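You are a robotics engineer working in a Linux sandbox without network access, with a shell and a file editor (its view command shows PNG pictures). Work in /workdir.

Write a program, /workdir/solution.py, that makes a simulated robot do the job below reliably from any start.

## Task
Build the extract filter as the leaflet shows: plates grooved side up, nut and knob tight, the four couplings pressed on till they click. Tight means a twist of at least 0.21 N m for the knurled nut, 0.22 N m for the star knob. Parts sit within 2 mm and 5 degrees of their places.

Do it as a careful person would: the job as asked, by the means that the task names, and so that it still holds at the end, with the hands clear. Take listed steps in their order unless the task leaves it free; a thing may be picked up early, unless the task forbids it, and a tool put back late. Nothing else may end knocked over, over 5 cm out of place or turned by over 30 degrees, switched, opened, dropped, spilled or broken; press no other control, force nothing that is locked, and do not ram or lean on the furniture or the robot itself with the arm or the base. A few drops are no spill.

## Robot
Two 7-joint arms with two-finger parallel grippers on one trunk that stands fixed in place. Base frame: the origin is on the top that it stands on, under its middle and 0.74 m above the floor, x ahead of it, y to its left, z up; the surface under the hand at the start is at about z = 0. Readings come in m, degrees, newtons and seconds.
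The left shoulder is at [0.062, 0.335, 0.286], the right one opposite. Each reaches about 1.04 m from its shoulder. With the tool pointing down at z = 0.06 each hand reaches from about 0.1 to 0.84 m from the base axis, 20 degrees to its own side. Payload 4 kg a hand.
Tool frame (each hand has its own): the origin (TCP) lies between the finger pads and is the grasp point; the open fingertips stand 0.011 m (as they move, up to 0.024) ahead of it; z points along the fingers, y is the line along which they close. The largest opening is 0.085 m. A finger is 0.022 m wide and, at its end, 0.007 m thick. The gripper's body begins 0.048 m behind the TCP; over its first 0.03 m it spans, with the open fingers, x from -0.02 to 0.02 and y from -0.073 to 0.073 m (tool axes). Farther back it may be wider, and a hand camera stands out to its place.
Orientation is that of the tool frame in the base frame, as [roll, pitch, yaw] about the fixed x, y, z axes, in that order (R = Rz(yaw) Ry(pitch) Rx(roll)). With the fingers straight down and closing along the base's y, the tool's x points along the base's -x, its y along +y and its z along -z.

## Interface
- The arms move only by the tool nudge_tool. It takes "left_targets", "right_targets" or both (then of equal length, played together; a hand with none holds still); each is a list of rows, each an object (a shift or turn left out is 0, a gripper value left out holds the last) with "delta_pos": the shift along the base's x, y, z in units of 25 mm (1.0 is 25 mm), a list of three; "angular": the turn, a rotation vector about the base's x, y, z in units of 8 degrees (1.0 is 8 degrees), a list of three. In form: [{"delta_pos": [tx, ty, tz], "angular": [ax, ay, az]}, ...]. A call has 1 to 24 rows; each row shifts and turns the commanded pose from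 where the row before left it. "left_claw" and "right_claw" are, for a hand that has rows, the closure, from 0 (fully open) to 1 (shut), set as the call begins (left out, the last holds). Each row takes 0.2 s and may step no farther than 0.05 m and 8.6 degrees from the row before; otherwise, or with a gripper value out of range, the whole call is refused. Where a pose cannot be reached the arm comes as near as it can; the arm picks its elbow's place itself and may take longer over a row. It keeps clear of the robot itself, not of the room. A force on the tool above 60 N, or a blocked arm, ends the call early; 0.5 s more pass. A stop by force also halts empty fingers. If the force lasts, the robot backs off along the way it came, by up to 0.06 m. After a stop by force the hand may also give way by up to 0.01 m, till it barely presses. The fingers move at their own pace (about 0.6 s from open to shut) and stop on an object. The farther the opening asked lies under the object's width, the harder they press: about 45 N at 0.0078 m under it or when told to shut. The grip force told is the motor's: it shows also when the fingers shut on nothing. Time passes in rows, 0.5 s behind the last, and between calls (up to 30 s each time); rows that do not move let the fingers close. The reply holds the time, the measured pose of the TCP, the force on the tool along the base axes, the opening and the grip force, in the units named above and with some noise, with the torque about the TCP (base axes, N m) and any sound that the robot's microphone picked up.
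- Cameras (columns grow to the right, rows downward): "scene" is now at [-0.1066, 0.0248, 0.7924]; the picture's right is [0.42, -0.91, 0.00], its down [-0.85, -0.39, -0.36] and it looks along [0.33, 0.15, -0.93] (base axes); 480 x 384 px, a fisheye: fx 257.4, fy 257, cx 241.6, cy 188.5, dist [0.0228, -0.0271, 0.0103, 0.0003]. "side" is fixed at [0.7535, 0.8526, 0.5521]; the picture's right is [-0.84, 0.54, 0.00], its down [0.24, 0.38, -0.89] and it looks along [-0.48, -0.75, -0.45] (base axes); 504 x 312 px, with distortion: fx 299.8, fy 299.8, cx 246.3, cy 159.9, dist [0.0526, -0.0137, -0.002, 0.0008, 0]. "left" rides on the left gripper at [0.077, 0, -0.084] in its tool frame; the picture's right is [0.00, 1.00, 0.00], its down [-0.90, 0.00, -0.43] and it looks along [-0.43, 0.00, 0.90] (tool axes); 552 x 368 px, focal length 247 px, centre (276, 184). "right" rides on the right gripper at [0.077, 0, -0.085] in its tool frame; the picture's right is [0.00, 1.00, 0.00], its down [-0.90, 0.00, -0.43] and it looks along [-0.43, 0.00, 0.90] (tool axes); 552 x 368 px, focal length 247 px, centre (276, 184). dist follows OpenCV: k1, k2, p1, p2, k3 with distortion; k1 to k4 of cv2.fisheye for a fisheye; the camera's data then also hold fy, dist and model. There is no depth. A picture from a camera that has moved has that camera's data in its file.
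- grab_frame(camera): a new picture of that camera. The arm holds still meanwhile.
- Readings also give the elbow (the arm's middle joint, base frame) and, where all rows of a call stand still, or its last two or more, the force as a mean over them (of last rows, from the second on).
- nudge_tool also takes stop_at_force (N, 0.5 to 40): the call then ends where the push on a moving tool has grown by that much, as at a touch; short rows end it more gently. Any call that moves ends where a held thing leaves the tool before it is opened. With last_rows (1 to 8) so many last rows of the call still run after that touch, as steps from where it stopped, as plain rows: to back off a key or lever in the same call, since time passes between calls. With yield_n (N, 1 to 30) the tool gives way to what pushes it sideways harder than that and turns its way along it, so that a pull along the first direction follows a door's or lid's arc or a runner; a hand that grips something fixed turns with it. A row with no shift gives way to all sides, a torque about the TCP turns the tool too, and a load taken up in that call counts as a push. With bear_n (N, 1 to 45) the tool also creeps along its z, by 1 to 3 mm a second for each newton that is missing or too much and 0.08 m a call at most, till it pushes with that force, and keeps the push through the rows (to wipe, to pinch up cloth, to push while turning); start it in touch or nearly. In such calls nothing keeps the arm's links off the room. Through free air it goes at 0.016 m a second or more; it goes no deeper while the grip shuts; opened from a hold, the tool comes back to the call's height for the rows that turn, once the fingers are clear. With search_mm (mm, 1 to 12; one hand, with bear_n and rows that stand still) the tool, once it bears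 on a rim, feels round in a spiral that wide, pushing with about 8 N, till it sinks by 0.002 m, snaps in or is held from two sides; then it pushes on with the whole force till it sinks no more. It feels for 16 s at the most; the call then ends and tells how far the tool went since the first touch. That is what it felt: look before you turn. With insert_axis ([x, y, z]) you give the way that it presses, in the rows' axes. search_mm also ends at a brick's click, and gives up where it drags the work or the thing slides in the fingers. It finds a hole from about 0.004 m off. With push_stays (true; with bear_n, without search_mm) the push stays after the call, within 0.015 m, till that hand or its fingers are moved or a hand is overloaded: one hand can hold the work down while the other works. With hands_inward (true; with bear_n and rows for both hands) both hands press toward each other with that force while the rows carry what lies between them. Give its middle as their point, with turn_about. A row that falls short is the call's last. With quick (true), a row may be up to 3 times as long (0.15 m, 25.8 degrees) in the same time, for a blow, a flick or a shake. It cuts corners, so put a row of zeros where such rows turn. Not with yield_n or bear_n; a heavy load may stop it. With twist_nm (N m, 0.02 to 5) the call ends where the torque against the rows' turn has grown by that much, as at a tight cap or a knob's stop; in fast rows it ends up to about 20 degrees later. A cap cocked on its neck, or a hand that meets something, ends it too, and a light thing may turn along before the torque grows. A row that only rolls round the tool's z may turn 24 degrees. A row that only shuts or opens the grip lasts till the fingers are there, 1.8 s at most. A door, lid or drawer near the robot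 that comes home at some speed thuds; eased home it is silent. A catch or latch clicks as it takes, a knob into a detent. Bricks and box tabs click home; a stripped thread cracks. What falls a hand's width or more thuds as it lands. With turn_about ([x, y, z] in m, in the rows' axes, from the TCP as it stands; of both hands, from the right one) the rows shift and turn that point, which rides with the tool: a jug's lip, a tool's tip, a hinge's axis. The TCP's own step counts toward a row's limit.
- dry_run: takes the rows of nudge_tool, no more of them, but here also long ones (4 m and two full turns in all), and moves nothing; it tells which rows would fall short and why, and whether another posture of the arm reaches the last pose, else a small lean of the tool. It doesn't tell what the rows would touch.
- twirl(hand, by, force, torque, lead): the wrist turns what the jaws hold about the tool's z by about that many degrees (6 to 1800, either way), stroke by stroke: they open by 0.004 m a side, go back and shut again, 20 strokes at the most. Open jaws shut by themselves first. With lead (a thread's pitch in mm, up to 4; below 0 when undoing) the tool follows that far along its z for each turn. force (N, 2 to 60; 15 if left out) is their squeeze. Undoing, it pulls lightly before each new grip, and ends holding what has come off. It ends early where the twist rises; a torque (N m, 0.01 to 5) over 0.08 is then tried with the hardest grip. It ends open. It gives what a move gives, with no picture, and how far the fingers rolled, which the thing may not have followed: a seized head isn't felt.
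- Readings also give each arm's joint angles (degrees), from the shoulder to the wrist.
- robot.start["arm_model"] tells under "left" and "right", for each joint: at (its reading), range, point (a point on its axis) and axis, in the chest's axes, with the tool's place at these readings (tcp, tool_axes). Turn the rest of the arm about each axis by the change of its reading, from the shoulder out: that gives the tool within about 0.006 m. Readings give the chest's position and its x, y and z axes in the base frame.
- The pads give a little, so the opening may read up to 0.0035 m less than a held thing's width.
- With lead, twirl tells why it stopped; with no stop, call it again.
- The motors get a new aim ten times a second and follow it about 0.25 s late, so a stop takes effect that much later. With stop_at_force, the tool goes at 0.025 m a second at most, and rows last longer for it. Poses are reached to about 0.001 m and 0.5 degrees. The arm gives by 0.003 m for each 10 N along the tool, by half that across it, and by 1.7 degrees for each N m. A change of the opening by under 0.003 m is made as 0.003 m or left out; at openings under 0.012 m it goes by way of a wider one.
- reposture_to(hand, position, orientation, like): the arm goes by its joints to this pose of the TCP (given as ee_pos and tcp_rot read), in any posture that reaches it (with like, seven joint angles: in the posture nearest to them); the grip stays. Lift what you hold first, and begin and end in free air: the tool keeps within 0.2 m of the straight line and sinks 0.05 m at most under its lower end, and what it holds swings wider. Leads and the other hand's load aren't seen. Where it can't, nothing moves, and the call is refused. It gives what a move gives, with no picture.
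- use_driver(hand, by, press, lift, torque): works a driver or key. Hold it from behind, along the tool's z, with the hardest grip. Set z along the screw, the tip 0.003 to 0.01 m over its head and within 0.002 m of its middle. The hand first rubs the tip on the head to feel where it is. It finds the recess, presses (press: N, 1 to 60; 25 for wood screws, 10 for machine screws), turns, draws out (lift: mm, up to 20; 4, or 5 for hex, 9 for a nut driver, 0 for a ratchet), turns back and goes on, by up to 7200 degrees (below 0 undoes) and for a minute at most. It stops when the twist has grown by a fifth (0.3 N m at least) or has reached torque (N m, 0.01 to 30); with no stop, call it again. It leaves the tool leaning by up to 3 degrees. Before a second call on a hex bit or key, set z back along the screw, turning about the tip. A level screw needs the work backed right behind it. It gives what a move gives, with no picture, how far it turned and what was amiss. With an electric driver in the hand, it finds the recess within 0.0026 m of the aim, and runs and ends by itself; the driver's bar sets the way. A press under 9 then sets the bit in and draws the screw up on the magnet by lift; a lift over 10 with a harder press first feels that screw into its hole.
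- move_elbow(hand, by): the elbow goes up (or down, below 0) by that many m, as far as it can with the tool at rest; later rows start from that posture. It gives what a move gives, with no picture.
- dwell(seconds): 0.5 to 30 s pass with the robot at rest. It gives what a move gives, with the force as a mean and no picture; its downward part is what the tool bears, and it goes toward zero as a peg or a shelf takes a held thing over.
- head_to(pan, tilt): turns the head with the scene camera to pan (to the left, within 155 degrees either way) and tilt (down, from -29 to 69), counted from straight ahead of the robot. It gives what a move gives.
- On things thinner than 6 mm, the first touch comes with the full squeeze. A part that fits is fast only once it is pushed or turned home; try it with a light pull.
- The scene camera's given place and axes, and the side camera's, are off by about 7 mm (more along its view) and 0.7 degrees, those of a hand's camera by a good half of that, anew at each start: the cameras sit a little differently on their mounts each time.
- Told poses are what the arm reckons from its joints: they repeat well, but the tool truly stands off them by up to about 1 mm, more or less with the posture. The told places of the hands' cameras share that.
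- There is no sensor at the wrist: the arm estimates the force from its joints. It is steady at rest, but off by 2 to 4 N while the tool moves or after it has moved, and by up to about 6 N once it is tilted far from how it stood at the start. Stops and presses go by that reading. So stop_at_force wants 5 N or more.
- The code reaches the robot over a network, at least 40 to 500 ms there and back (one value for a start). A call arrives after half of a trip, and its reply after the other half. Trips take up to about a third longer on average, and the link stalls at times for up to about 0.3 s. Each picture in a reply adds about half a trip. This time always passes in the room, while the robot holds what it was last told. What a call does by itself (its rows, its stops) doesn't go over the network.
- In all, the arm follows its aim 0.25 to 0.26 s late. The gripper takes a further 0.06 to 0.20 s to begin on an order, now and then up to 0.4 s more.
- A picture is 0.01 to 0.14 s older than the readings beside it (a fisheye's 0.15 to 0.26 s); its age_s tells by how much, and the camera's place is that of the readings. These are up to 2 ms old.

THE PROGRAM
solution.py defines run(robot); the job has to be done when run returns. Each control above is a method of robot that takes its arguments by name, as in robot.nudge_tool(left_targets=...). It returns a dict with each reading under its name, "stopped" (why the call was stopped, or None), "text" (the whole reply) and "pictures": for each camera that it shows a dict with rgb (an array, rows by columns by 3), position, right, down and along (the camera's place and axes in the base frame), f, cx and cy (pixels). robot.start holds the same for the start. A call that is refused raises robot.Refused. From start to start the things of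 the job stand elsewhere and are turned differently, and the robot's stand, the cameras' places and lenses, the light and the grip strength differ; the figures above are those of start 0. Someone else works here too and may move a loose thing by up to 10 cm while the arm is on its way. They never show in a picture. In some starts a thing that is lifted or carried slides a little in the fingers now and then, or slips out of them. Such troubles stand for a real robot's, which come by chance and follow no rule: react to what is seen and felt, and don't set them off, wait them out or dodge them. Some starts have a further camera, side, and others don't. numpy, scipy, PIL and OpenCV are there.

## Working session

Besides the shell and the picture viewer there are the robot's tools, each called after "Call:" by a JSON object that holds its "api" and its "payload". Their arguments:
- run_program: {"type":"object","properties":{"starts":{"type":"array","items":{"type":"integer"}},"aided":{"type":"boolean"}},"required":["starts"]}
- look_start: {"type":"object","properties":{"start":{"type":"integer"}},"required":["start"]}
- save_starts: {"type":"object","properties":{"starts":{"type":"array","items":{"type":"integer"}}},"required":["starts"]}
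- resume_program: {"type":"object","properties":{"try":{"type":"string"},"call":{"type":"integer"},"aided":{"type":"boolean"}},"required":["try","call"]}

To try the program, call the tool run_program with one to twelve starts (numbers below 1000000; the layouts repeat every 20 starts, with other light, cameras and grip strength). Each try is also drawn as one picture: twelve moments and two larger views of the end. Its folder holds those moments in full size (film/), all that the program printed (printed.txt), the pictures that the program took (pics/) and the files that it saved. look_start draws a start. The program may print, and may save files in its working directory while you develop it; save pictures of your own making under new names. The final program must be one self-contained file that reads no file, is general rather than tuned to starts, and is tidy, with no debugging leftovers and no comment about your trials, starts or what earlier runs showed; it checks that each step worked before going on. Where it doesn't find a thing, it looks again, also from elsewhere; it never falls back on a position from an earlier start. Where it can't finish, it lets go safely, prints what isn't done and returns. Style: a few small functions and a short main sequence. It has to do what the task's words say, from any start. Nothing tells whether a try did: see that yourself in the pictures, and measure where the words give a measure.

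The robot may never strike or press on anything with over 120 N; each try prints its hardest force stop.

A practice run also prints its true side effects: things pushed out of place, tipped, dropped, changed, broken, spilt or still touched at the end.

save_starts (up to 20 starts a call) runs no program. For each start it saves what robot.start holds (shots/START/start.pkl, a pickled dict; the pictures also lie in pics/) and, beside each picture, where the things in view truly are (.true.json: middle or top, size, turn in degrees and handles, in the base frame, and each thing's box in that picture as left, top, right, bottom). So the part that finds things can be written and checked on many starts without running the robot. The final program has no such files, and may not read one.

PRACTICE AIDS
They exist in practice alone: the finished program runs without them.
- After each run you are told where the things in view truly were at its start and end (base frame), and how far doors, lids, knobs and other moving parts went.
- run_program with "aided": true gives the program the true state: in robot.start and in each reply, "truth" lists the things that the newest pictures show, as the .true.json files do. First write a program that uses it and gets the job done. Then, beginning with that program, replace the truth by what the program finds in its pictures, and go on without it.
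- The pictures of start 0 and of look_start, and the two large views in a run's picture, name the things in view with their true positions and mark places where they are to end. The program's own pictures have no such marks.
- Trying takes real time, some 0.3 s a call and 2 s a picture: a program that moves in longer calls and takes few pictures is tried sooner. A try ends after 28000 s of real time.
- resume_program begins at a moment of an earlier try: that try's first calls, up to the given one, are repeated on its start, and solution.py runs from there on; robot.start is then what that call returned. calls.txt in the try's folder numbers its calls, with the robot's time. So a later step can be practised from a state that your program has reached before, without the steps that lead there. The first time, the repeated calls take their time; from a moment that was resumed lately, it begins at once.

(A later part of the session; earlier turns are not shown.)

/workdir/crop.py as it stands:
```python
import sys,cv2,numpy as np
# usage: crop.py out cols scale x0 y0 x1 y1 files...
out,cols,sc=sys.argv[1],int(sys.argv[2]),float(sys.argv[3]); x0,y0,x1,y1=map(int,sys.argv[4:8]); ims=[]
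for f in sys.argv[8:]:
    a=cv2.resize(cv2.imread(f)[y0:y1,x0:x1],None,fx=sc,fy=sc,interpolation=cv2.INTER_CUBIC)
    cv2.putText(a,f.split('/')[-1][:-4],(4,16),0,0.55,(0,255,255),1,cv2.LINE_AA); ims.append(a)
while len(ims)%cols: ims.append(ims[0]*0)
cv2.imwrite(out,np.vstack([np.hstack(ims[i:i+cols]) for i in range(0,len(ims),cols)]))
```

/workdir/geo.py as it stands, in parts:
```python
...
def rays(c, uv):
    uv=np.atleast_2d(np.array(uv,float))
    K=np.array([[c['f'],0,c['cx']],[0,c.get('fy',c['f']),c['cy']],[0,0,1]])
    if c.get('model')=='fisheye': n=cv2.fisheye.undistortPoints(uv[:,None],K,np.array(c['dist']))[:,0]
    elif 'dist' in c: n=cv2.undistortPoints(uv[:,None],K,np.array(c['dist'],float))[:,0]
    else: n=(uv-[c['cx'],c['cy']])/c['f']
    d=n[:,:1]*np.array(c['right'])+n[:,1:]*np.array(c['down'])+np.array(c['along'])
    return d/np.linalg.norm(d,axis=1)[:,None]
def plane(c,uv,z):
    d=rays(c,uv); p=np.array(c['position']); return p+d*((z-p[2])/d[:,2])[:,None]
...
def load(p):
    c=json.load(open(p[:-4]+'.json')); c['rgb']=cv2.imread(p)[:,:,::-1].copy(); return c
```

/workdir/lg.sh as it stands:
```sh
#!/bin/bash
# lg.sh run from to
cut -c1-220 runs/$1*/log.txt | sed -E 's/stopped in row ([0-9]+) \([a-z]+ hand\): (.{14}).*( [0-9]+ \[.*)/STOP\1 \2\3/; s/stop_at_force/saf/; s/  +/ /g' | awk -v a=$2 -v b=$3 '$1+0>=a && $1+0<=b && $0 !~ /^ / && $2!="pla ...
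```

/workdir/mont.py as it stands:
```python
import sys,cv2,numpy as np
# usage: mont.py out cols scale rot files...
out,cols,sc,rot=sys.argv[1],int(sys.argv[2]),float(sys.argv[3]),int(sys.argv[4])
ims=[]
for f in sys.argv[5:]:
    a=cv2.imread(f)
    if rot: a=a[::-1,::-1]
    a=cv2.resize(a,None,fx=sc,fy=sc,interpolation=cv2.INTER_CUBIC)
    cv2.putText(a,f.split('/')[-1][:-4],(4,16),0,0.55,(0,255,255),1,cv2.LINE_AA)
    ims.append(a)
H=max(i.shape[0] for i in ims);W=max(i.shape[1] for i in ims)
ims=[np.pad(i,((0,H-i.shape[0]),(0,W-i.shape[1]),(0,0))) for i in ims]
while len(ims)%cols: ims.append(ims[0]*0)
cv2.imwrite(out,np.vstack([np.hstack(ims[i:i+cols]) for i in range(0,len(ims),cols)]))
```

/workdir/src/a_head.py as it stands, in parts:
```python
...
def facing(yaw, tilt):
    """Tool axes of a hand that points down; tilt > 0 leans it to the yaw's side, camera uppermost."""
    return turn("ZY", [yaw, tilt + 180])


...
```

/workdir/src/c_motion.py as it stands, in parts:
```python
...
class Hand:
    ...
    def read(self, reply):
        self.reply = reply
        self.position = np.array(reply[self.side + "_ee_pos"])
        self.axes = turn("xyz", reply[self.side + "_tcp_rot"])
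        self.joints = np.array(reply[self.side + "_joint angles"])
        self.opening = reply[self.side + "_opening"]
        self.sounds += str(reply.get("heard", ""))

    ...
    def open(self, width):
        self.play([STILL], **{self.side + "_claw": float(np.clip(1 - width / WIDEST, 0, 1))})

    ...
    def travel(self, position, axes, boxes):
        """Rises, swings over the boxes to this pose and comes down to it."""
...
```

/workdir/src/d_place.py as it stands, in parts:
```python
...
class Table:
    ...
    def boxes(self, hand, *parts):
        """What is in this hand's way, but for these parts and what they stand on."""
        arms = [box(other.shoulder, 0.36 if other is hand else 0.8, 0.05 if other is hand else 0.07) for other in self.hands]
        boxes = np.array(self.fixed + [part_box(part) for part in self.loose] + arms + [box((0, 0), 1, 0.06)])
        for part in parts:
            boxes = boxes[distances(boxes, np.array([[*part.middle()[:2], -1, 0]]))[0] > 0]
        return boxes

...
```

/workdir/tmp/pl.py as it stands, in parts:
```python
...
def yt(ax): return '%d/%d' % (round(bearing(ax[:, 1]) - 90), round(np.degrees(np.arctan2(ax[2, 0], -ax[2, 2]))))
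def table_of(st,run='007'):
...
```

View /workdir/runs/021_start1/film.png

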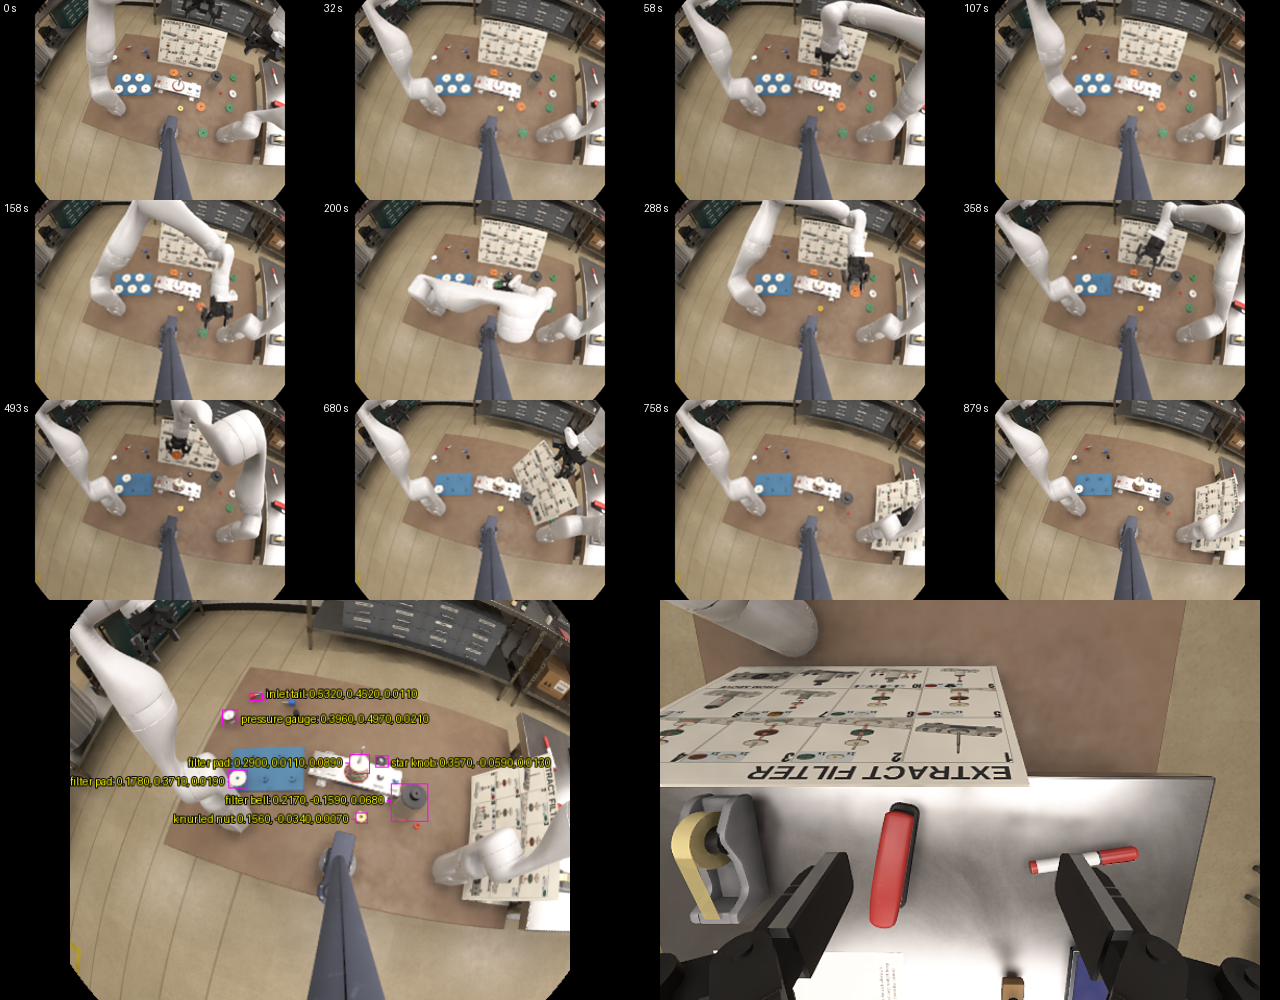

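```bash
cd /workdir; cat tmp/rp.py; ls runs/021_start1/pics | tr '\n' ' '; ./lg.sh 021_start1 252 275 | cut -c1-120;  ./lg.sh 021_start1 294 312 | cut -c1-120
```

```text
import sys,glob,re,pickle,os; sys.path.insert(0,'.')
from geo import load
for f in sorted(glob.glob('src/*.py')): exec(open(f).read())
np.set_printoptions(suppress=True,precision=4,linewidth=200)
class H: pass
def open_run(name):
    d=glob.glob('runs/%s'%name)[0]; log=open(d+'/log.txt').read(); hands={}; P={}
    for side in ('left','right'):
        h=hands[side]=H(); h.side=side; h.mount=np.zeros(6)
        m=re.findall(r'calibrate %s \[(.*?)\] \[(.*?)\]'%side,log)
        if m: h.mount=np.r_[np.array(m[-1][0].split(),float)/1000,np.radians(np.array(m[-1][1].split(),float))]
        fs=[f for f in sorted(glob.glob(d+'/pics/*_%s.png'%side)) if '/000_' not in f]
        own={int(os.path.basename(f).split('_')[0]):Picture(load(f),h) for f in fs}; P.update(own)
        h.table_colour=table_colour([own[k] for k in sorted(own)[:3]])
    grabs=[int(l.split()[0]) for l in open(d+'/calls.txt') if 'grab_frame' in l]
    P=dict(zip(grabs[-len(P):],[P[k] for k in sorted(P)]))
    class Near(dict):
        def __missing__(s,n): return s[max(k for k in s if k<=n)]
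    return Near(P),log
def draw(p,parts,im=None):
    im=p.rgb[:,:,::-1].copy() if im is None else im
    for q in parts: cv2.polylines(im,[(p.outline(q)*16).astype('i4')],True,(255,0,255),1,cv2.LINE_AA,4)
    return im
COL={'table':(60,80,110),'brass':(0,255,255),'green':(0,200,0),'orange':(0,140,255),'red':(0,0,255),'tray':(160,110,0),'blue':(255,0,0),'pale':(255,255,255),'dark':(90,0,90)}
def classes(p):
    im=np.zeros_like(p.rgb)
    for k,c in COL.items(): im[p.score(k)>0]=c
    return im
000_left.json 000_left.png 000_right.json 000_right.png 000_scene.json 000_scene.png 000_side.json 000_side.png 010_left.json 010_left.png 014_left.json 014_left.png 018_left.json 018_left.png 024_right.json 024_right.png 028_right.json 028_right.png 032_right.json 032_right.png 036_right.json 036_right.png 041_right.json 041_right.png 052_right.json 052_right.png 055_right.json 055_right.png 058_right.json 058_right.png 073_left.json 073_left.png 078_left.json 078_left.png 085_left.json 085_left.png 089_left.json 089_left.png 091_left.json 091_left.png 097_left.json 097_left.png 100_left.json 100_left.png 110_left.json 110_left.png 131_right.json 131_right.png 134_right.json 134_right.png 141_right.json 141_right.png 160_left.json 160_left.png 163_left.json 163_left.png 170_left.json 170_left.png 188_right.json 188_right.png 191_right.json 191_right.png 198_right.json 198_right.png 217_right.json 217_right.png 220_right.json 220_right.png 231_right.json 231_right.png 245_right.json 245_right.png 249_right.json 249_right.png 255_right.json 255_right.png 270_right.json 270_right.png 273_right.json 273_right.png 287_right.json 287_right.png 290_right.json 290_right.png 297_right.json 297_right.png 311_right.json 311_right.png 314_right.json 314_right.png 320_right.json 320_right.png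 348_left.json 348_left.png 352_left.json 352_left.png 355_left.json 355_left.png 358_left.json 358_left.png 361_left.json 361_left.png 366_right.json 366_right.png 369_right.json 369_right.png 372_right.json 372_right.png 376_right.json 376_right.png 379_right.json 379_right.png 395_left.json 395_left.png 398_left.json 398_left.png 401_left.json 401_left.png 406_right.json 406_right.png 409_right.json 409_right.png 412_right.json 412_right.png 427_left.json 427_left.png 430_left.json 430_left.png 433_left.json 433_left.png 436_left.json 436_left.png 440_left.json 440_left.png 445_right.json 445_right.png 448_right.json 448_right.png 451_right.json 451_right.png 454_right.json 454_right.png 457_right.json 457_right.png 464_left.json 464_left.png 468_left.json 468_left.png 471_left.json 471_left.png 476_right.json 476_right.png 479_right.json 479_right.png 482_right.json 482_right.png 252 play r 526.0 [0.2971 0.0073 0.2577] yaw -20 tilt 50 F [2.1, -1.4, 0.8] op 0.058 foot [0.2892 0.0103 0.2354] 9 []
253 play r 527.1 [0.2978 0.0068 0.2216] yaw -20 tilt 49 F [-0.2, -0.7, 0.4] op 0.058 foot [0.2901 0.0096 0.1992] 1 []
253 travel [ 26. 40.5 -4.9 85.7 -33.1 89.9 140.3] [ 29. 40. -0. 86. -35. 91. 142.]
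254 fit line_up orange plate [0.2885 0.0097 0.1994] shift mm [-1.6 0.1 0.2] match 0.83
255 play r 528.8 [0.2995 0.0061 0.2125] yaw -20 tilt 50 F [1.2, -0.3, 1.8] op 0.058 foot [0.2901 0.0092 0.1904] 1 []
256 play r 532.0 [0.2988 0.0065 0.1548] yaw -20 tilt 50 F [1.5, 0.9, 2.4] op 0.058 foot [0.2894 0.0095 0.1327] 2 ['saf']
257 play r 533.3 [0.2993 0.0065 0.1525] yaw -19 tilt 50 F [1.9, 1.1, 2.0] op 0.058 foot [0.2899 0.0095 0.1303] 2 ['saf']
258 play r 534.6 [0.2992 0.0065 0.1491] yaw -19 tilt 50 F [1.8, 1.4, 1.3] op 0.058 foot [0.2898 0.0095 0.1269] 2 ['saf']
259 play r 536.7 [0.2989 0.0066 0.1434] yaw -19 tilt 50 F [1.4, 2.2, 2.5] op 0.058 foot [0.2895 0.0096 0.1212] 6 ['saf']
260 play r 539.4 [0.2985 0.0069 0.1 ] yaw -20 tilt 50 F [1.4, -0.7, 1.7] op 0.058 foot [0.2891 0.0099 0.0779] 1 ['saf']
261 play r 540.6 [0.2985 0.0069 0.1003] yaw -19 tilt 50 F [1.4, -0.7, 1.9] op 0.0704 1 ['right_claw']
262 play r 542.0 [0.2994 0.0065 0.1612] yaw -20 tilt 49 F [2.0, -0.1, 0.3] op 0.0704 2 []
262 taking 8.5 right filter pad [0.2672 0.3504 0.017 ] yaw -39 tilt 49
263 play r 543.4 [0.2993 0.0063 0.2234] yaw -20 tilt 49 F [1.3, -1.8, 1.9] op 0.0704 2 []
264 play r 547.8 [0.273 0.3448 0.2245] yaw -39 tilt 50 F [1.3, 1.4, 1.0] op 0.0704 14 []
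265 play r 549.5 [0.2735 0.3453 0.1036] yaw -39 tilt 50 F [2.8, -1.2, 1.7] op 0.0704 3 []
265 travel [ 50.2 66.2 -6.5 53.8 -49.2 67.3 110.4] [ 53. 66. -0. 54. -55. 69. 112.]
266 play r 550.8 [0.2733 0.3454 0.1037] yaw -39 tilt 50 F [3.1, -0.8, 2.2] op 0.0764 1 ['right_claw']
267 fit take filter pad [0.2655 0.3492 0.017 ] shift mm [-1.7 -1.2 0. ] match 1.00
268 play r 553.9 [0.2715 0.3443 0.0642] yaw -40 tilt 50 F [1.2, -0.3, 2.6] op 0.0764 1 ['saf']
269 play r 556.0 [0.2712 0.3446 0.0337] yaw -39 tilt 49 F [1.9, -0.1, 1.9] op 0.0764 1 ['saf']
270 fit take filter pad [0.2655 0.3489 0.017 ] shift mm [-0. -0.2 -0. ] match 1.00
271 play r 558.8 [0.2716 0.3443 0.0341] yaw -39 tilt 49 F [1.9, -0.1, 2.1] op 0.0575 1 ['right_claw']
272 play r 560.7 [0.2705 0.3441 0.0727] yaw -39 tilt 49 F [1.9, -0.1, 1.7] op 0.0575 foot [0.2644 0.349 0.0556] 1 []
273 play r 562.7 [0.271 0.3439 0.2531] yaw -39 tilt 49 F [1.9, 1.2, 0.3] op 0.0575 foot [0.2649 0.3488 0.236 ] 5 []
274 play r 567.2 [0.2978 0.0074 0.2525] yaw -20 tilt 49 F [2.7, 1.8, 1.6] op 0.0575 foot [0.2905 0.0102 0.2354] 14 []
275 play r 568.3 [0.2974 0.0072 0.2167] yaw -20 tilt 50 F [1.6, 2.1, 3.3] op 0.0575 foot [0.29 0.0098 0.1996] 1 []
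275 travel [ 25.8 41.2 -5.3 85.8 -33.1 89.5 140.5] [ 29. 41. -0. 86. -35. 91. 143.]
294 play l 623.1 [ 0.2423 -0.3574 0.3338] yaw 79 tilt 54 F [-0.4, 2.9, -1.7] op 0.0713 2 ['saf']
296 play l 632.5 [0.3394 0.5589 0.3988] yaw 89 tilt 12 F [0.0, 0.1, -0.3] op 0.0713 38 []
297 play l 633.6 [0.3409 0.5599 0.3995] yaw 89 tilt 11 F [-0.2, 0.0, 0.3] op 0.0713 1 []
297 travel [-24.6 13.2 29. 76.8 -13.2 101.2 142. ] [-46. 13. 0. 76. -8. 100. 136.]
298 play l 634.9 [0.341 0.5599 0.3994] yaw 89 tilt 11 F [0.0, 0.1, 0.3] op 0.0851 1 ['left_claw']
299 play r 636.2 [ 0.3405 -0.5598 0.4 ] yaw -90 tilt 12 F [1.6, -0.6, 0.7] op 0.0851 1 ['right_claw']
300 play l 638.5 [0.2205 0.5005 0.38 ] yaw -269 tilt 12 F [-0.3, 1.2, 0.1] op 0.0851 7 []
301 play l 639.6 [0.219 0.4993 0.3804] yaw 89 tilt 12 F [0.3, -0.6, -0.7] op 0.0851 1 []
301 travel [-25.2 -5.5 27.3 98.9 -4.5 95.7 142.2] [-56. -4. 0. 98. -7. 96. 146.]
303 play l 643.3 [0.4991 0.451 0.3795] yaw 89 tilt 12 F [-0.9, 0.3, -0.5] op 0.0851 7 []
304 play l 645.1 [0.5014 0.4494 0.3795] yaw -269 tilt 12 F [-1.3, 0.3, -0.7] op 0.0851 1 []
304 travel [-13.1 22.8 16.2 66.1 -17. 97.2 116.6] [-23. 23. 0. 66. -11. 96. 112.]
306 play l 648.2 [0.4598 0.1999 0.3808] yaw 89 tilt 11 F [-0.2, 1.1, 0.6] op 0.0851 7 []
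307 play l 649.3 [0.4598 0.2002 0.3798] yaw -269 tilt 11 F [-0.6, 0.3, 1.3] op 0.0851 1 []
307 travel [ 15.3 12.3 7.9 80.3 -13.5 85.9 83.2] [ 9. 13. 0. 80. -12. 86. 81.]
309 play l 652.2 [0.26 0.2005 0.3792] yaw -269 tilt 12 F [0.3, -1.2, 0.6] op 0.0851 6 []
310 play l 653.3 [0.2606 0.1999 0.3812] yaw 89 tilt 12 F [-0.9, -0.1, 0.2] op 0.0851 1 []
310 travel [ 19.1 -14. 1.1 105.9 -11.3 84.8 72.8] [ 18. -14. 0. 106. -11. 84. 73.]
312 play l 656.8 [0.36 0.0202 0.3796] yaw 89 tilt 11 F [-0.7, 0.9, -0.7] op 0.0851 6 []
```

```bash
cd /workdir; cat tmp/truth.txt | head -60; cat tmp/pl.py
```

```text
-- 0 ['scene', 'right', 'left', 'side'] [0.3553, 0.1201, 0.4012] [0.3328, -0.1756, 0.4631] [24.9, 68.8] [-0.0001, -0.0002, 0.2859]
   filter bell [0.532, -0.192, 0.068] [0.074, 0.074, 0.135] 133.0 0 {}
   filter pad [0.21, 0.31, 0.019] [0.058, 0.058, 0.004] -95.0 0 {}
   filter pad [0.218, 0.398, 0.019] [0.058, 0.058, 0.004] -95.0 0 {}
   filter pad [0.226, 0.486, 0.019] [0.058, 0.058, 0.004] -95.0 0 {}
   filter pad [0.293, 0.347, 0.019] [0.058, 0.058, 0.004] -95.0 0 {}
   filter pad [0.302, 0.434, 0.019] [0.058, 0.058, 0.004] -95.0 0 {}
   inlet plate [0.018, -0.226, 0.005] [0.058, 0.058, 0.01] 73.0 0 {}
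   inlet plate [0.127, 0.208, 0.005] [0.058, 0.058, 0.01] 64.0 0 {}
   inlet tail [0.411, 0.437, 0.011] [0.022, 0.022, 0.048] -135.0 90 {}
   knurled nut [0.167, 0.062, 0.007] [0.032, 0.03, 0.014] 64.0 0 {}
   outlet plate [0.112, -0.044, 0.005] [0.058, 0.058, 0.01] -75.0 0 {}
   outlet plate [0.262, -0.102, 0.005] [0.058, 0.058, 0.01] 9.0 0 {}
   outlet plate [0.409, -0.135, 0.005] [0.058, 0.058, 0.01] 78.0 0 {}
   pressure disc [0.266, -0.245, 0.005] [0.058, 0.058, 0.01] 150.0 0 {}
   sealing washer [0.461, -0.298, 0.004] [0.022, 0.021, 0.008] -111.0 0 {}
   star knob [0.394, -0.389, 0.013] [0.035, 0.04, 0.025] -110.0 0 {}
-- 1 ['scene', 'right', 'left', 'side'] [0.3759, -0.0074, 0.4643] [0.2805, -0.2508, 0.4556] [14.6, 68.8] [-0.0001, -0.0, 0.2859]
   filter bell [0.378, -0.203, 0.068] [0.074, 0.074, 0.135] -64.0 0 {}
   filter pad [0.178, 0.371, 0.019] [0.058, 0.058, 0.004] -74.0 0 {}
   filter pad [0.201, 0.286, 0.019] [0.058, 0.058, 0.004] -74.0 0 {}
   filter pad [0.225, 0.201, 0.019] [0.058, 0.058, 0.004] -74.0 0 {}
   filter pad [0.266, 0.35, 0.019] [0.058, 0.058, 0.004] -74.0 0 {}
   filter pad [0.29, 0.265, 0.019] [0.058, 0.058, 0.004] -74.0 0 {}
   inlet plate [0.201, -0.156, 0.005] [0.058, 0.058, 0.01] 92.0 0 {}
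   inlet plate [0.392, 0.06, 0.005] [0.058, 0.058, 0.01] -126.0 0 {}
   inlet tail [0.532, 0.452, 0.011] [0.022, 0.022, 0.048] -49.0 90 {}
   knurled nut [0.156, -0.034, 0.007] [0.032, 0.03, 0.014] -18.0 0 {}
   outlet plate [0.045, -0.197, 0.005] [0.058, 0.058, 0.01] 16.0 0 {}
   outlet plate [0.242, -0.354, 0.005] [0.058, 0.058, 0.01] 63.0 0 {}
   outlet plate [0.486, -0.375, 0.005] [0.058, 0.058, 0.01] 66.0 0 {}
   pressure disc [0.351, -0.372, 0.005] [0.058, 0.058, 0.01] -15.0 0 {}
   sealing washer [0.334, -0.282, 0.004] [0.022, 0.021, 0.008] -111.0 0 {}
   star knob [0.406, -0.05, 0.013] [0.035, 0.04, 0.025] 179.0 0 {}
-- 2 ['scene', 'right', 'left', 'side'] [0.46, 0.011, 0.3666] [0.3322, -0.3182, 0.4287] [-11.3, 56.2] [0.0001, 0.0, 0.2859]
   filter bell [0.388, -0.003, 0.068] [0.074, 0.074, 0.135] -46.0 0 {}
   inlet plate [0.195, -0.028, 0.005] [0.058, 0.058, 0.01] 115.0 0 {}
   inlet plate [0.252, -0.172, 0.005] [0.058, 0.058, 0.01] 70.0 0 {}
   inlet tail [0.554, 0.218, 0.011] [0.022, 0.022, 0.048] -142.0 90 {}
   knurled nut [0.288, -0.245, 0.007] [0.032, 0.03, 0.014] -8.0 0 {}
   outlet plate [0.071, -0.097, 0.005] [0.058, 0.058, 0.01] -175.0 0 {}
   outlet plate [0.181, -0.347, 0.005] [0.058, 0.058, 0.01] -48.0 0 {}
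   outlet plate [0.372, -0.152, 0.005] [0.058, 0.058, 0.01] 148.0 0 {}
   pressure disc [0.386, -0.378, 0.005] [0.058, 0.058, 0.01] -23.0 0 {}
   sealing washer [0.215, -0.262, 0.004] [0.022, 0.021, 0.008] -171.0 0 {}
   star knob [0.468, -0.47, 0.013] [0.035, 0.04, 0.025] 107.0 0 {}
-- 3 ['scene', 'right', 'left', 'side'] [0.2934, 0.2358, 0.452] [0.4559, -0.0613, 0.3992] [8.1, 61.2] [-0.0001, -0.0001, 0.2858]
   filter bell [0.333, -0.313, 0.068] [0.074, 0.074, 0.135] 92.0 0 {}
   inlet plate [0.009, -0.094, 0.005] [0.058, 0.058, 0.01] -82.0 0 {}
   inlet plate [0.118, 0.078, 0.005] [0.058, 0.058, 0.01] -163.0 0 {}
   inlet tail [0.016, 0.447, 0.011] [0.022, 0.022, 0.048] -51.0 90 {}
   knurled nut [0.343, 0.118, 0.007] [0.032, 0.03, 0.014] 2.0 0 {}
   outlet plate [0.121, 0.217, 0.005] [0.058, 0.058, 0.01] -8.0 0 {}
   outlet plate [0.19, -0.318, 0.005] [0.058, 0.058, 0.01] 42.0 0 {}
   outlet plate [0.376, -0.004, 0.005] [0.058, 0.058, 0.01] 70.0 0 {}
   pressure disc [0.273, -0.216, 0.005] [0.058, 0.058, 0.01] -128.0 0 {}
   sealing washer [0.301, -0.059, 0.004] [0.022, 0.021, 0.008] 64.0 0 {}
   star knob [0.227, -0.084, 0.013] [0.035, 0.04, 0.025] 34.0 0 {}
-- 4 ['scene', 'right', 'left', 'side'] [0.3278, 0.1847, 0.4623] [0.365, -0.0914, 0.3949] [10.7, 64.1] [-0.0, -0.0001, 0.2859]
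   filter bell [0.574, -0.292, 0.068] [0.074, 0.074, 0.135] 62.0 0 {}
import sys,glob,time,pickle; sys.path.insert(0,'.')
from geo import load
for f in sorted(glob.glob('src/*.py')): exec(open(f).read())
np.set_printoptions(suppress=True,precision=3,linewidth=200)
def yt(ax): return '%d/%d' % (round(bearing(ax[:, 1]) - 90), round(np.degrees(np.arctan2(ax[2, 0], -ax[2, 2]))))
def table_of(st,run='007'):
    class R: start=pickle.load(open('shots/%d/start.pkl'%(st%20),'rb'))
    t=Table(R); P=[]
    for h in t.hands:
        own=[Picture(load(f),h) for f in sorted(glob.glob('runs/%s_start%d/pics/*%s.png'%(run,st,h.side))) if '000_' not in f][:3]
        h.table_colour=table_colour(own); P+=own
    t.rod,t.along=find_base(P); t.loose=gather(P,KIT)
    t.fixed=furniture(P,t.rod)+[box(t.rod, ROD_TIP, 0.005),box(t.rod, BASE_TOP, half=(0.142, 0.043), along=t.along),box(t.rod, 0.012, half=(0.105, 0.06), along=t.along)]
    t.fixed += [box(part.foot, 0.026, 0.005) for part in t.loose if part.kind is PAD]
    return t,P
if __name__=='__main__':
  for st in map(int,sys.argv[1:]):
    t,P=table_of(st); t0=time.time()
    F=np.array(t.fixed); print(st,'rod',t.rod,round(bearing(t.along),1),'edge %.3f foot %.3f leaflet y %.3f +-%.3f'%(F[0,1]+.5,F[2,0]-.15,F[2,1],F[2,5]),'tray',F[12,[0,1,4,5]])
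    z=.036; out=[]
    for k in KIT:
        seat=at_height(t.rod+PORTS.get(k,0)*t.along,{NUT:.122,BELL:.028,WASHER:.163,KNOB:.177}.get(k,.032 if k in PORTS else z)); z+=k.height
        pl={(h,l):placing(t,h,Part(k,seat),l) for h in t.hands for l in k.leans}
        parts=[p for p in t.loose if p.kind is k]
        d=taking(t,parts,lambda h,l:pl.get((h,l),(0,))[0])
        s=k.name.split()[-1][:4]+':'
        if np.isfinite(d[0]): s+='%s%d(%s>%s)'%(d[1].side[0],d[0],yt(d[3]),yt(pl[d[1],lean_of(d[2],d[3])][1]))
        if d[0]<EASY:
            d=taking(t,parts,lambda h,l:30); s+='**%s%d(%s)@%s'%(d[1].side[0],d[0],yt(d[3]),d[2].foot[:2].round(2))
        out.append(s); t.loose.remove(d[2])
        if k is BELL: t.fixed += [box(t.rod, 0.15, .037), box(t.rod, 0.2, 0.02)]
        if k in PORTS: t.fixed.append(part_box(Part(k,seat)))
    print('   ',' '.join(o for i,o in enumerate(out) if st==0 or '**' in o or i>14),round(time.time()-t0))
```

```bash
cd /workdir; python3 mont.py tmp/m.png 2 1 0 runs/021_start1/pics/018_left.png runs/021_start1/pics/032_right.png runs/021_start1/pics/000_side.png runs/021_start1/pics/355_left.png
```

```text
(no output)
```

View /workdir/tmp/m.png

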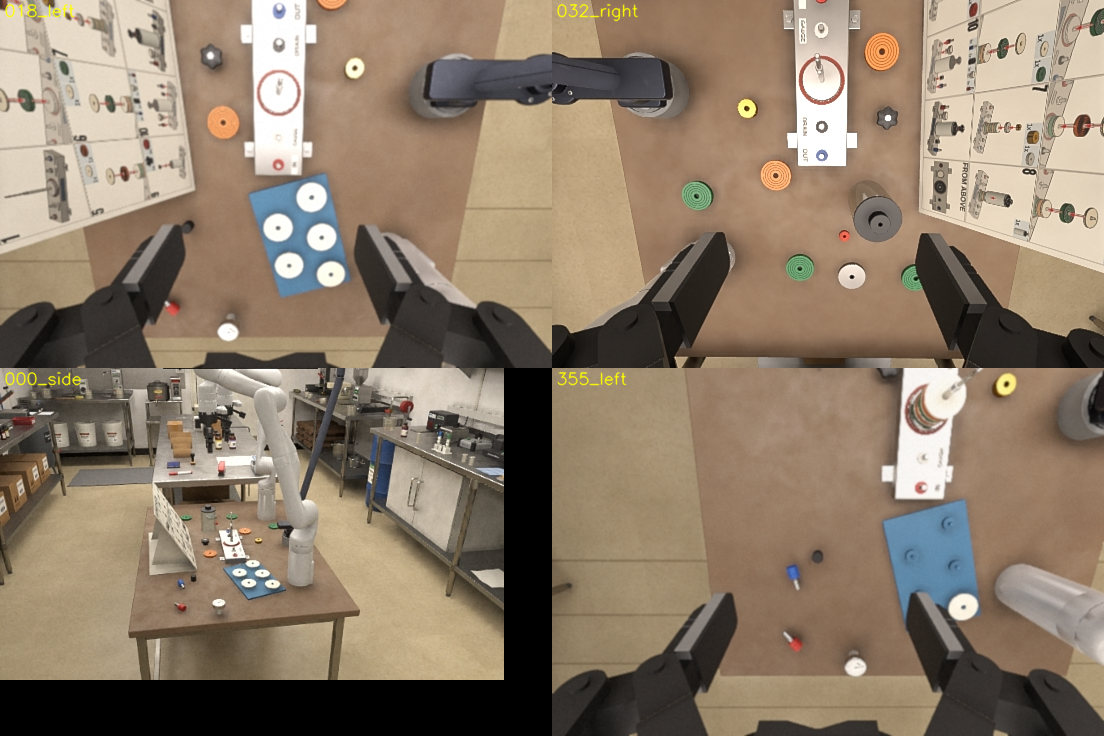

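```bash
cd /workdir; cat geo.py | head -50; python3 crop.py tmp/m.png 2 4 130 100 250 220 runs/021_start1/pics/000_side.png runs/021_start5/pics/000_side.png 2>&1 | tail -1; ls runs/021_start*/pics/000_side.png
```

```text
import numpy as np, cv2, json, pickle
def rays(c, uv):
    uv=np.atleast_2d(np.array(uv,float))
    K=np.array([[c['f'],0,c['cx']],[0,c.get('fy',c['f']),c['cy']],[0,0,1]])
    if c.get('model')=='fisheye': n=cv2.fisheye.undistortPoints(uv[:,None],K,np.array(c['dist']))[:,0]
    elif 'dist' in c: n=cv2.undistortPoints(uv[:,None],K,np.array(c['dist'],float))[:,0]
    else: n=(uv-[c['cx'],c['cy']])/c['f']
    d=n[:,:1]*np.array(c['right'])+n[:,1:]*np.array(c['down'])+np.array(c['along'])
    return d/np.linalg.norm(d,axis=1)[:,None]
def plane(c,uv,z):
    d=rays(c,uv); p=np.array(c['position']); return p+d*((z-p[2])/d[:,2])[:,None]
def proj(c,P):
    P=np.atleast_2d(P)-np.array(c['position']); Q=np.stack([P@np.array(c[k]) for k in('right','down','along')],1)
    K=np.array([[c['f'],0,c['cx']],[0,c.get('fy',c['f']),c['cy']],[0,0,1]])
    if c.get('model')=='fisheye': return cv2.fisheye.projectPoints(Q[:,None],np.zeros(3),np.zeros(3),K,np.array(c['dist']))[0][:,0]
    if 'dist' in c: return cv2.projectPoints(Q,np.zeros(3),np.zeros(3),K,np.array(c['dist'],float))[0][:,0]
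    return Q[:,:2]/Q[:,2:]*c['f']+[c['cx'],c['cy']]
def tri(*obs):
    A=np.zeros((3,3));b=np.zeros(3)
    for c,uv in obs:
        d=rays(c,uv)[0]; M=np.eye(3)-np.outer(d,d); A+=M; b+=M@np.array(c['position'])
    return np.linalg.solve(A,b)
def load(p):
    c=json.load(open(p[:-4]+'.json')); c['rgb']=cv2.imread(p)[:,:,::-1].copy(); return c
runs/021_start0/pics/000_side.png
runs/021_start1/pics/000_side.png
runs/021_start2/pics/000_side.png
runs/021_start3/pics/000_side.png
runs/021_start4/pics/000_side.png
runs/021_start5/pics/000_side.png
runs/021_start6/pics/000_side.png
runs/021_start7/pics/000_side.png
runs/021_start8/pics/000_side.png
runs/021_start9/pics/000_side.png
```

View /workdir/tmp/m.png

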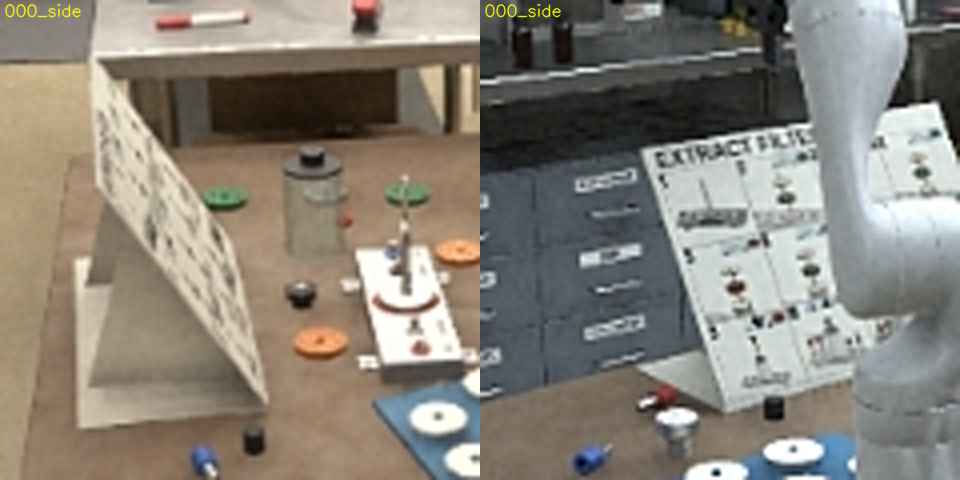

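```bash
cd /workdir; cat > tmp/lf.py <<'E'
import sys; sys.path.insert(0,'.')
from geo import *
np.set_printoptions(suppress=True,precision=3)
for s,b,t,ft in ((1,(196.7,201.2),(154.2,146.2),(153.2,113.7)),(5,(191.2,203),(170.5,137.5),(243.7,125.7))):
    c=load('runs/021_start%d/pics/000_side.png'%s); B=plane(c,b,0)[0]; p=np.array(c['position'])
    d=rays(c,t)[0]; T=p+d*(B[1]-p[1])/d[1]
    print(s,B,T,np.linalg.norm(T-B),plane(c,ft,T[2]))
c=load('runs/021_start1/pics/018_left.png'); B=plane(c,(195,190),0)[0];p=np.array(c['position']); d=rays(c,(0,255))[0]; print(B,p+d*(B[1]-p[1])/d[1], plane(c,(157,0),0))
c=load('runs/021_start1/pics/032_right.png'); B=plane(c,(368,212),0)[0];p=np.array(c['position']); d=rays(c,(552,278))[0]; print(B,p+d*(B[1]-p[1])/d[1])
E
python3 tmp/lf.py
cat > tmp/t1.py <<'E'
exec(open('tmp/pl.py').read().split("if __name__")[0])
t,P=table_of(1); h=t.hands[0]
h.position=np.array([.3403,.5604,.4]);h.axes=facing(90,12);h.joints=np.array([-55.3,13.3,-11.7,75.8,-6.2,99.6,133.3]);h.opening=.07
def follow(poses,*a,**k):
    for p,ax in poses: print(p,yt(ax))
    return True
h.follow=follow
try: h.travel(np.array([.2442,-.3479,.095]),facing(80,50),t.boxes(h))
except Exception as e: print(e)
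E
python3 tmp/t1.py; grep 'travel' runs/021_start1/log.txt | sed -n '20,60p' | cut -c1-130 | tail -22
```

```text
1 [0.451 0.166 0.   ] [0.602 0.166 0.258] 0.2996392798381782 [[ 0.62  -0.26   0.258]]
5 [0.487 0.236 0.   ] [0.632 0.236 0.261] 0.2986377686975321 [[ 0.636 -0.185  0.261]]
[0.464 0.189 0.   ] [0.578 0.189 0.255] [[ 0.502 -0.144 -0.   ]]
[ 0.488 -0.237  0.   ] [ 0.622 -0.237  0.224]
[0.389 0.525 0.385] 85/15
[0.432 0.482 0.371] 82/19
[0.471 0.435 0.356] 79/22
[0.503 0.383 0.342] 76/26
[0.529 0.328 0.327] 75/29
[0.549 0.271 0.313] 74/33
[0.563 0.213 0.298] 73/37
[0.571 0.155 0.284] 73/41
[0.573 0.098 0.269] 74/45
[0.569 0.041 0.255] 74/49
[ 0.561 -0.013  0.245] 75/52
[ 0.547 -0.065  0.245] 76/54
[ 0.529 -0.115  0.245] 77/57
[ 0.506 -0.161  0.245] 77/58
[ 0.479 -0.203  0.245] 78/59
[ 0.447 -0.241  0.245] 78/59
[ 0.412 -0.274  0.245] 79/58
[ 0.374 -0.302  0.245] 79/57
[ 0.333 -0.324  0.245] 79/55
[ 0.289 -0.339  0.245] 80/53
[ 0.244 -0.348  0.245] 80/50
[0.34 0.56 0.4 ] 90/12
type object 'R' has no attribute 'Refused'
289 travel [-27.2  13.   25.9  76.8 -13.  101.1 141.5] [-46.  13.  -0.  76.  -8. 100. 136.]
297 travel [-24.6  13.2  29.   76.8 -13.2 101.2 142. ] [-46.  13.   0.  76.  -8. 100. 136.]
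301 travel [-25.2  -5.5  27.3  98.9  -4.5  95.7 142.2] [-56.  -4.   0.  98.  -7.  96. 146.]
304 travel [-13.1  22.8  16.2  66.1 -17.   97.2 116.6] [-23.  23.   0.  66. -11.  96. 112.]
307 travel [ 15.3  12.3   7.9  80.3 -13.5  85.9  83.2] [  9.  13.   0.  80. -12.  86.  81.]
310 travel [ 19.1 -14.    1.1 105.9 -11.3  84.8  72.8] [ 18. -14.   0. 106. -11.  84.  73.]
313 travel [ 30.2  10.4 -11.1  83.1  -7.4  78.6  50.1] [39. 10.  0. 83. -9. 79. 52.]
316 travel [-31.6  13.   19.9  76.5 -11.9 100.8 140.1] [-46.  13.   0.  76.  -8. 100. 136.]
318 travel [-28.4  -5.2  24.9  98.9  -5.   95.4 142.8] [-56.  -4.  -0.  98.  -7.  96. 146.]
321 travel [-14.7  22.6  13.6  66.3 -16.1  96.8 116.2] [-23.  23.  -0.  66. -11.  96. 112.]
324 travel [ 13.2  12.7   5.7  79.9 -13.4  86.2  83.2] [  9.  13.  -0.  80. -12.  86.  81.]
327 travel [ 17.2 -13.9  -0.1 106.1 -11.7  84.6  73.3] [ 18. -14.  -0. 106. -11.  84.  73.]
330 travel [ 29.1  10.8 -12.8  82.5  -6.6  79.1  49.6] [39. 10. -0. 83. -9. 79. 52.]
342 travel [-52.6  13.2  -8.3  75.6  -6.5 100.1 133.6] [-46.  13.  -0.  76.  -8. 100. 136.]
345 travel [-26.9  10.5  17.3  82.8 -12.   95.3 133.9] [-40.  11.   0.  82.  -9.  95. 130.]
348 travel [ -6.8   1.5   3.   92.7 -11.8  88.2 100.3] [-10.   2.   0.  93. -12.  88. 100.]
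351 travel [ 11.7  -4.2 -17.   98.1 -12.2  80.3  62.4] [ 31.  -4.   0.  99. -10.  80.  60.]
354 travel [-32.9  12.5  18.2  76.9 -11.6 100.4 139.9] [-46.  13.   0.  76.  -8. 100. 136.]
356 travel [-48.7  11.4 -10.2  81.7  -7.5  94.7 128.4] [-40.  11.  -0.  82.  -9.  95. 130.]
359 travel [-30.3   2.2 -20.9  92.2 -11.4  87.5  99.8] [-10.   2.  -0.  93. -12.  88. 100.]
362 travel [-11.3  -4.7 -37.5  97.7 -14.1  80.7  65.3] [ 31.  -4.  -0.  99. -10.  80.  60.]
373 travel [-52.2  12.7  -7.6  76.2  -6.8  99.5 134.1] [-46.  13.  -0.  76.  -8. 100. 136.]
```

```bash
cd /workdir; for s in 2 6 3 9 0 8; do echo == $s; cat runs/021_start$s/printed.txt | cut -c1-100; done; for n in $(grep '!!!' runs/021_start2/log.txt | cut -d' ' -f1 | head -2); do ./lg.sh 021_start2 $((n-9)) $n | cut -c1-150; echo; done
```

```text
== 2
122 Setback: the orange plate has moved
360 Setback: the filter pad is not in the fingers
412 Setback: the filter pad is not in the fingers
517 Setback: no filter pad is to be seen
543 Setback: no filter pad is to be seen
579 Setback: no filter pad is to be seen
603 Setback: no filter pad is to be seen
639 Setback: no filter pad is to be seen
639 Not fitted: filter pad, pressure disc, knurled nut, bell, sealing washer, star knob, gauge, drai
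== 6
487 Setback: the star knob is not in the fingers
554 Setback: the star knob did not get tight
614 Setback: the star knob did not get tight
685 Setback: the star knob did not get tight
718 Setback: the star knob is not in the fingers
718 Not fitted: star knob, gauge, drain cap, red tail, blue tail
== 3
331 Setback: the pressure disc is not where it was
373 Setback: the pressure disc is not where it was
403 Setback: the pressure disc is not where it was
445 Setback: the pressure disc is not where it was
475 Setback: the pressure disc is not where it was
475 Not fitted: pressure disc, knurled nut, bell, sealing washer, star knob, gauge, drain cap, red t
== 9
473 Setback: the drain cap has moved
521 Setback: the drain cap has moved
557 Setback: the drain cap has moved
605 Setback: the drain cap has moved
641 Setback: the drain cap has moved
641 Not fitted: drain cap, red tail, blue tail
== 0
531 Setback: the red tail did not click
622 Setback: the blue tail did not click
== 8
492 Setback: the star knob has moved
113 play r 234.5 [0.2857 0.0169 0.0688] yaw -239 tilt 49 F [-1.4, 1.9, -0.5] op 0.0704 1 ['right_claw']
114 play r 235.7 [0.2852 0.0172 0.1298] yaw -239 tilt 49 F [-0.8, 0.7, -2.9] op 0.0704 2 []
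114 taking 4.8 right orange plate [ 0.2516 -0.1714 0. ] yaw -69 tilt 49
114 taking 21.9 right orange plate [ 0.2516 -0.1714 0. ] yaw -119 tilt -29
115 play r 237.5 [0.2856 0.0174 0.2285] yaw -239 tilt 49 F [-1.4, 1.5, -3.4] op 0.0704 3 []
116 play r 243.1 [ 0.2516 -0.1716 0.2285] yaw -119 tilt -29 F [0.9, 1.1, -2.0] op 0.0704 24 []
117 play r 244.6 [ 0.2523 -0.1712 0.0934] yaw -120 tilt -30 F [-1.9, 0.8, 0.4] op 0.0704 3 []
117 travel [ 53.6 34.7 9. 115.1 2.8 59.8 13.1] [ 47. 34. -0. 115. 7. 60. 7.]
118 play r 245.5 [ 0.2523 -0.1711 0.0935] yaw -120 tilt -30 F [-1.9, 0.8, 0.5] op 0.0764 1 ['right_claw']
119 fit take orange plate [ 0.2525 -0.1722 0. ] shift mm [ 0.8 -0.8 0. ] match 0.77
120 play r 248.2 [ 0.2518 -0.172 0.0547] yaw -120 tilt -30 F [-1.4, 0.4, 1.2] op 0.0764 1 ['saf']
121 play r 250.2 [ 0.2529 -0.172 0.0232] yaw -120 tilt -30 F [-1.3, 0.3, 0.4] op 0.0764 1 ['saf']
122 fit take orange plate [ 0.2525 -0.1722 0. ] shift mm [0. 0. 0.] match 0.00
122 !!! Setback: the orange plate has moved

351 play l 705.1 [0.4432 0.2876 0.0524] yaw 59 tilt 50 F [1.2, 1.4, 2.0] op 0.0764 1 ['saf']
352 play l 707.1 [0.4448 0.2886 0.0226] yaw 60 tilt 49 F [-1.3, 1.0, -0.3] op 0.0764 1 ['saf']
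353 fit take filter pad [0.44 0.2813 0. ] shift mm [-0.3 0.1 0. ] match 1.00
354 play l 709.3 [0.4454 0.2887 0.0235] yaw 60 tilt 49 F [-0.7, 0.8, 2.7] op 0.0564 1 ['left_claw']
355 play l 711.0 [0.4449 0.2878 0.0622] yaw 60 tilt 49 F [0.2, 1.4, -1.7] op 0.0564 foot [0.4405 0.2799 0.0387] 1 []
356 play l 712.8 [0.4445 0.2883 0.2575] yaw 60 tilt 49 F [-0.3, 1.3, -1.8] op 0.0564 foot [0.4401 0.2804 0.234 ] 5 []
358 play l 723.7 [0.2956 0.0118 0.2566] yaw -122 tilt 48 F [1.4, 0.7, 2.0] op 0.0472 foot [0.2974 0.0206 0.2331] STOP24 the held thing 49 []
359 play l 724.8 [0.286 0.0013 0.2579] yaw -120 tilt 49 F [1.1, 1.1, 1.0] op 0.0468 foot [0.2904 0.0091 0.2344] 2 []
360 play l 726.5 [0.2858 0.0018 0.223 ] yaw -120 tilt 50 F [1.9, 1.1, 0.7] op 0.0472 foot [0.2905 0.0097 0.1996] 1 []
360 travel [ 95.6 44.7 30.2 82.4 17.6 90.4 -132.1] [ 79. 42. 0. 82. 31. 97. -146.]
360 !!! Setback: the filter pad is not in the fingers
```

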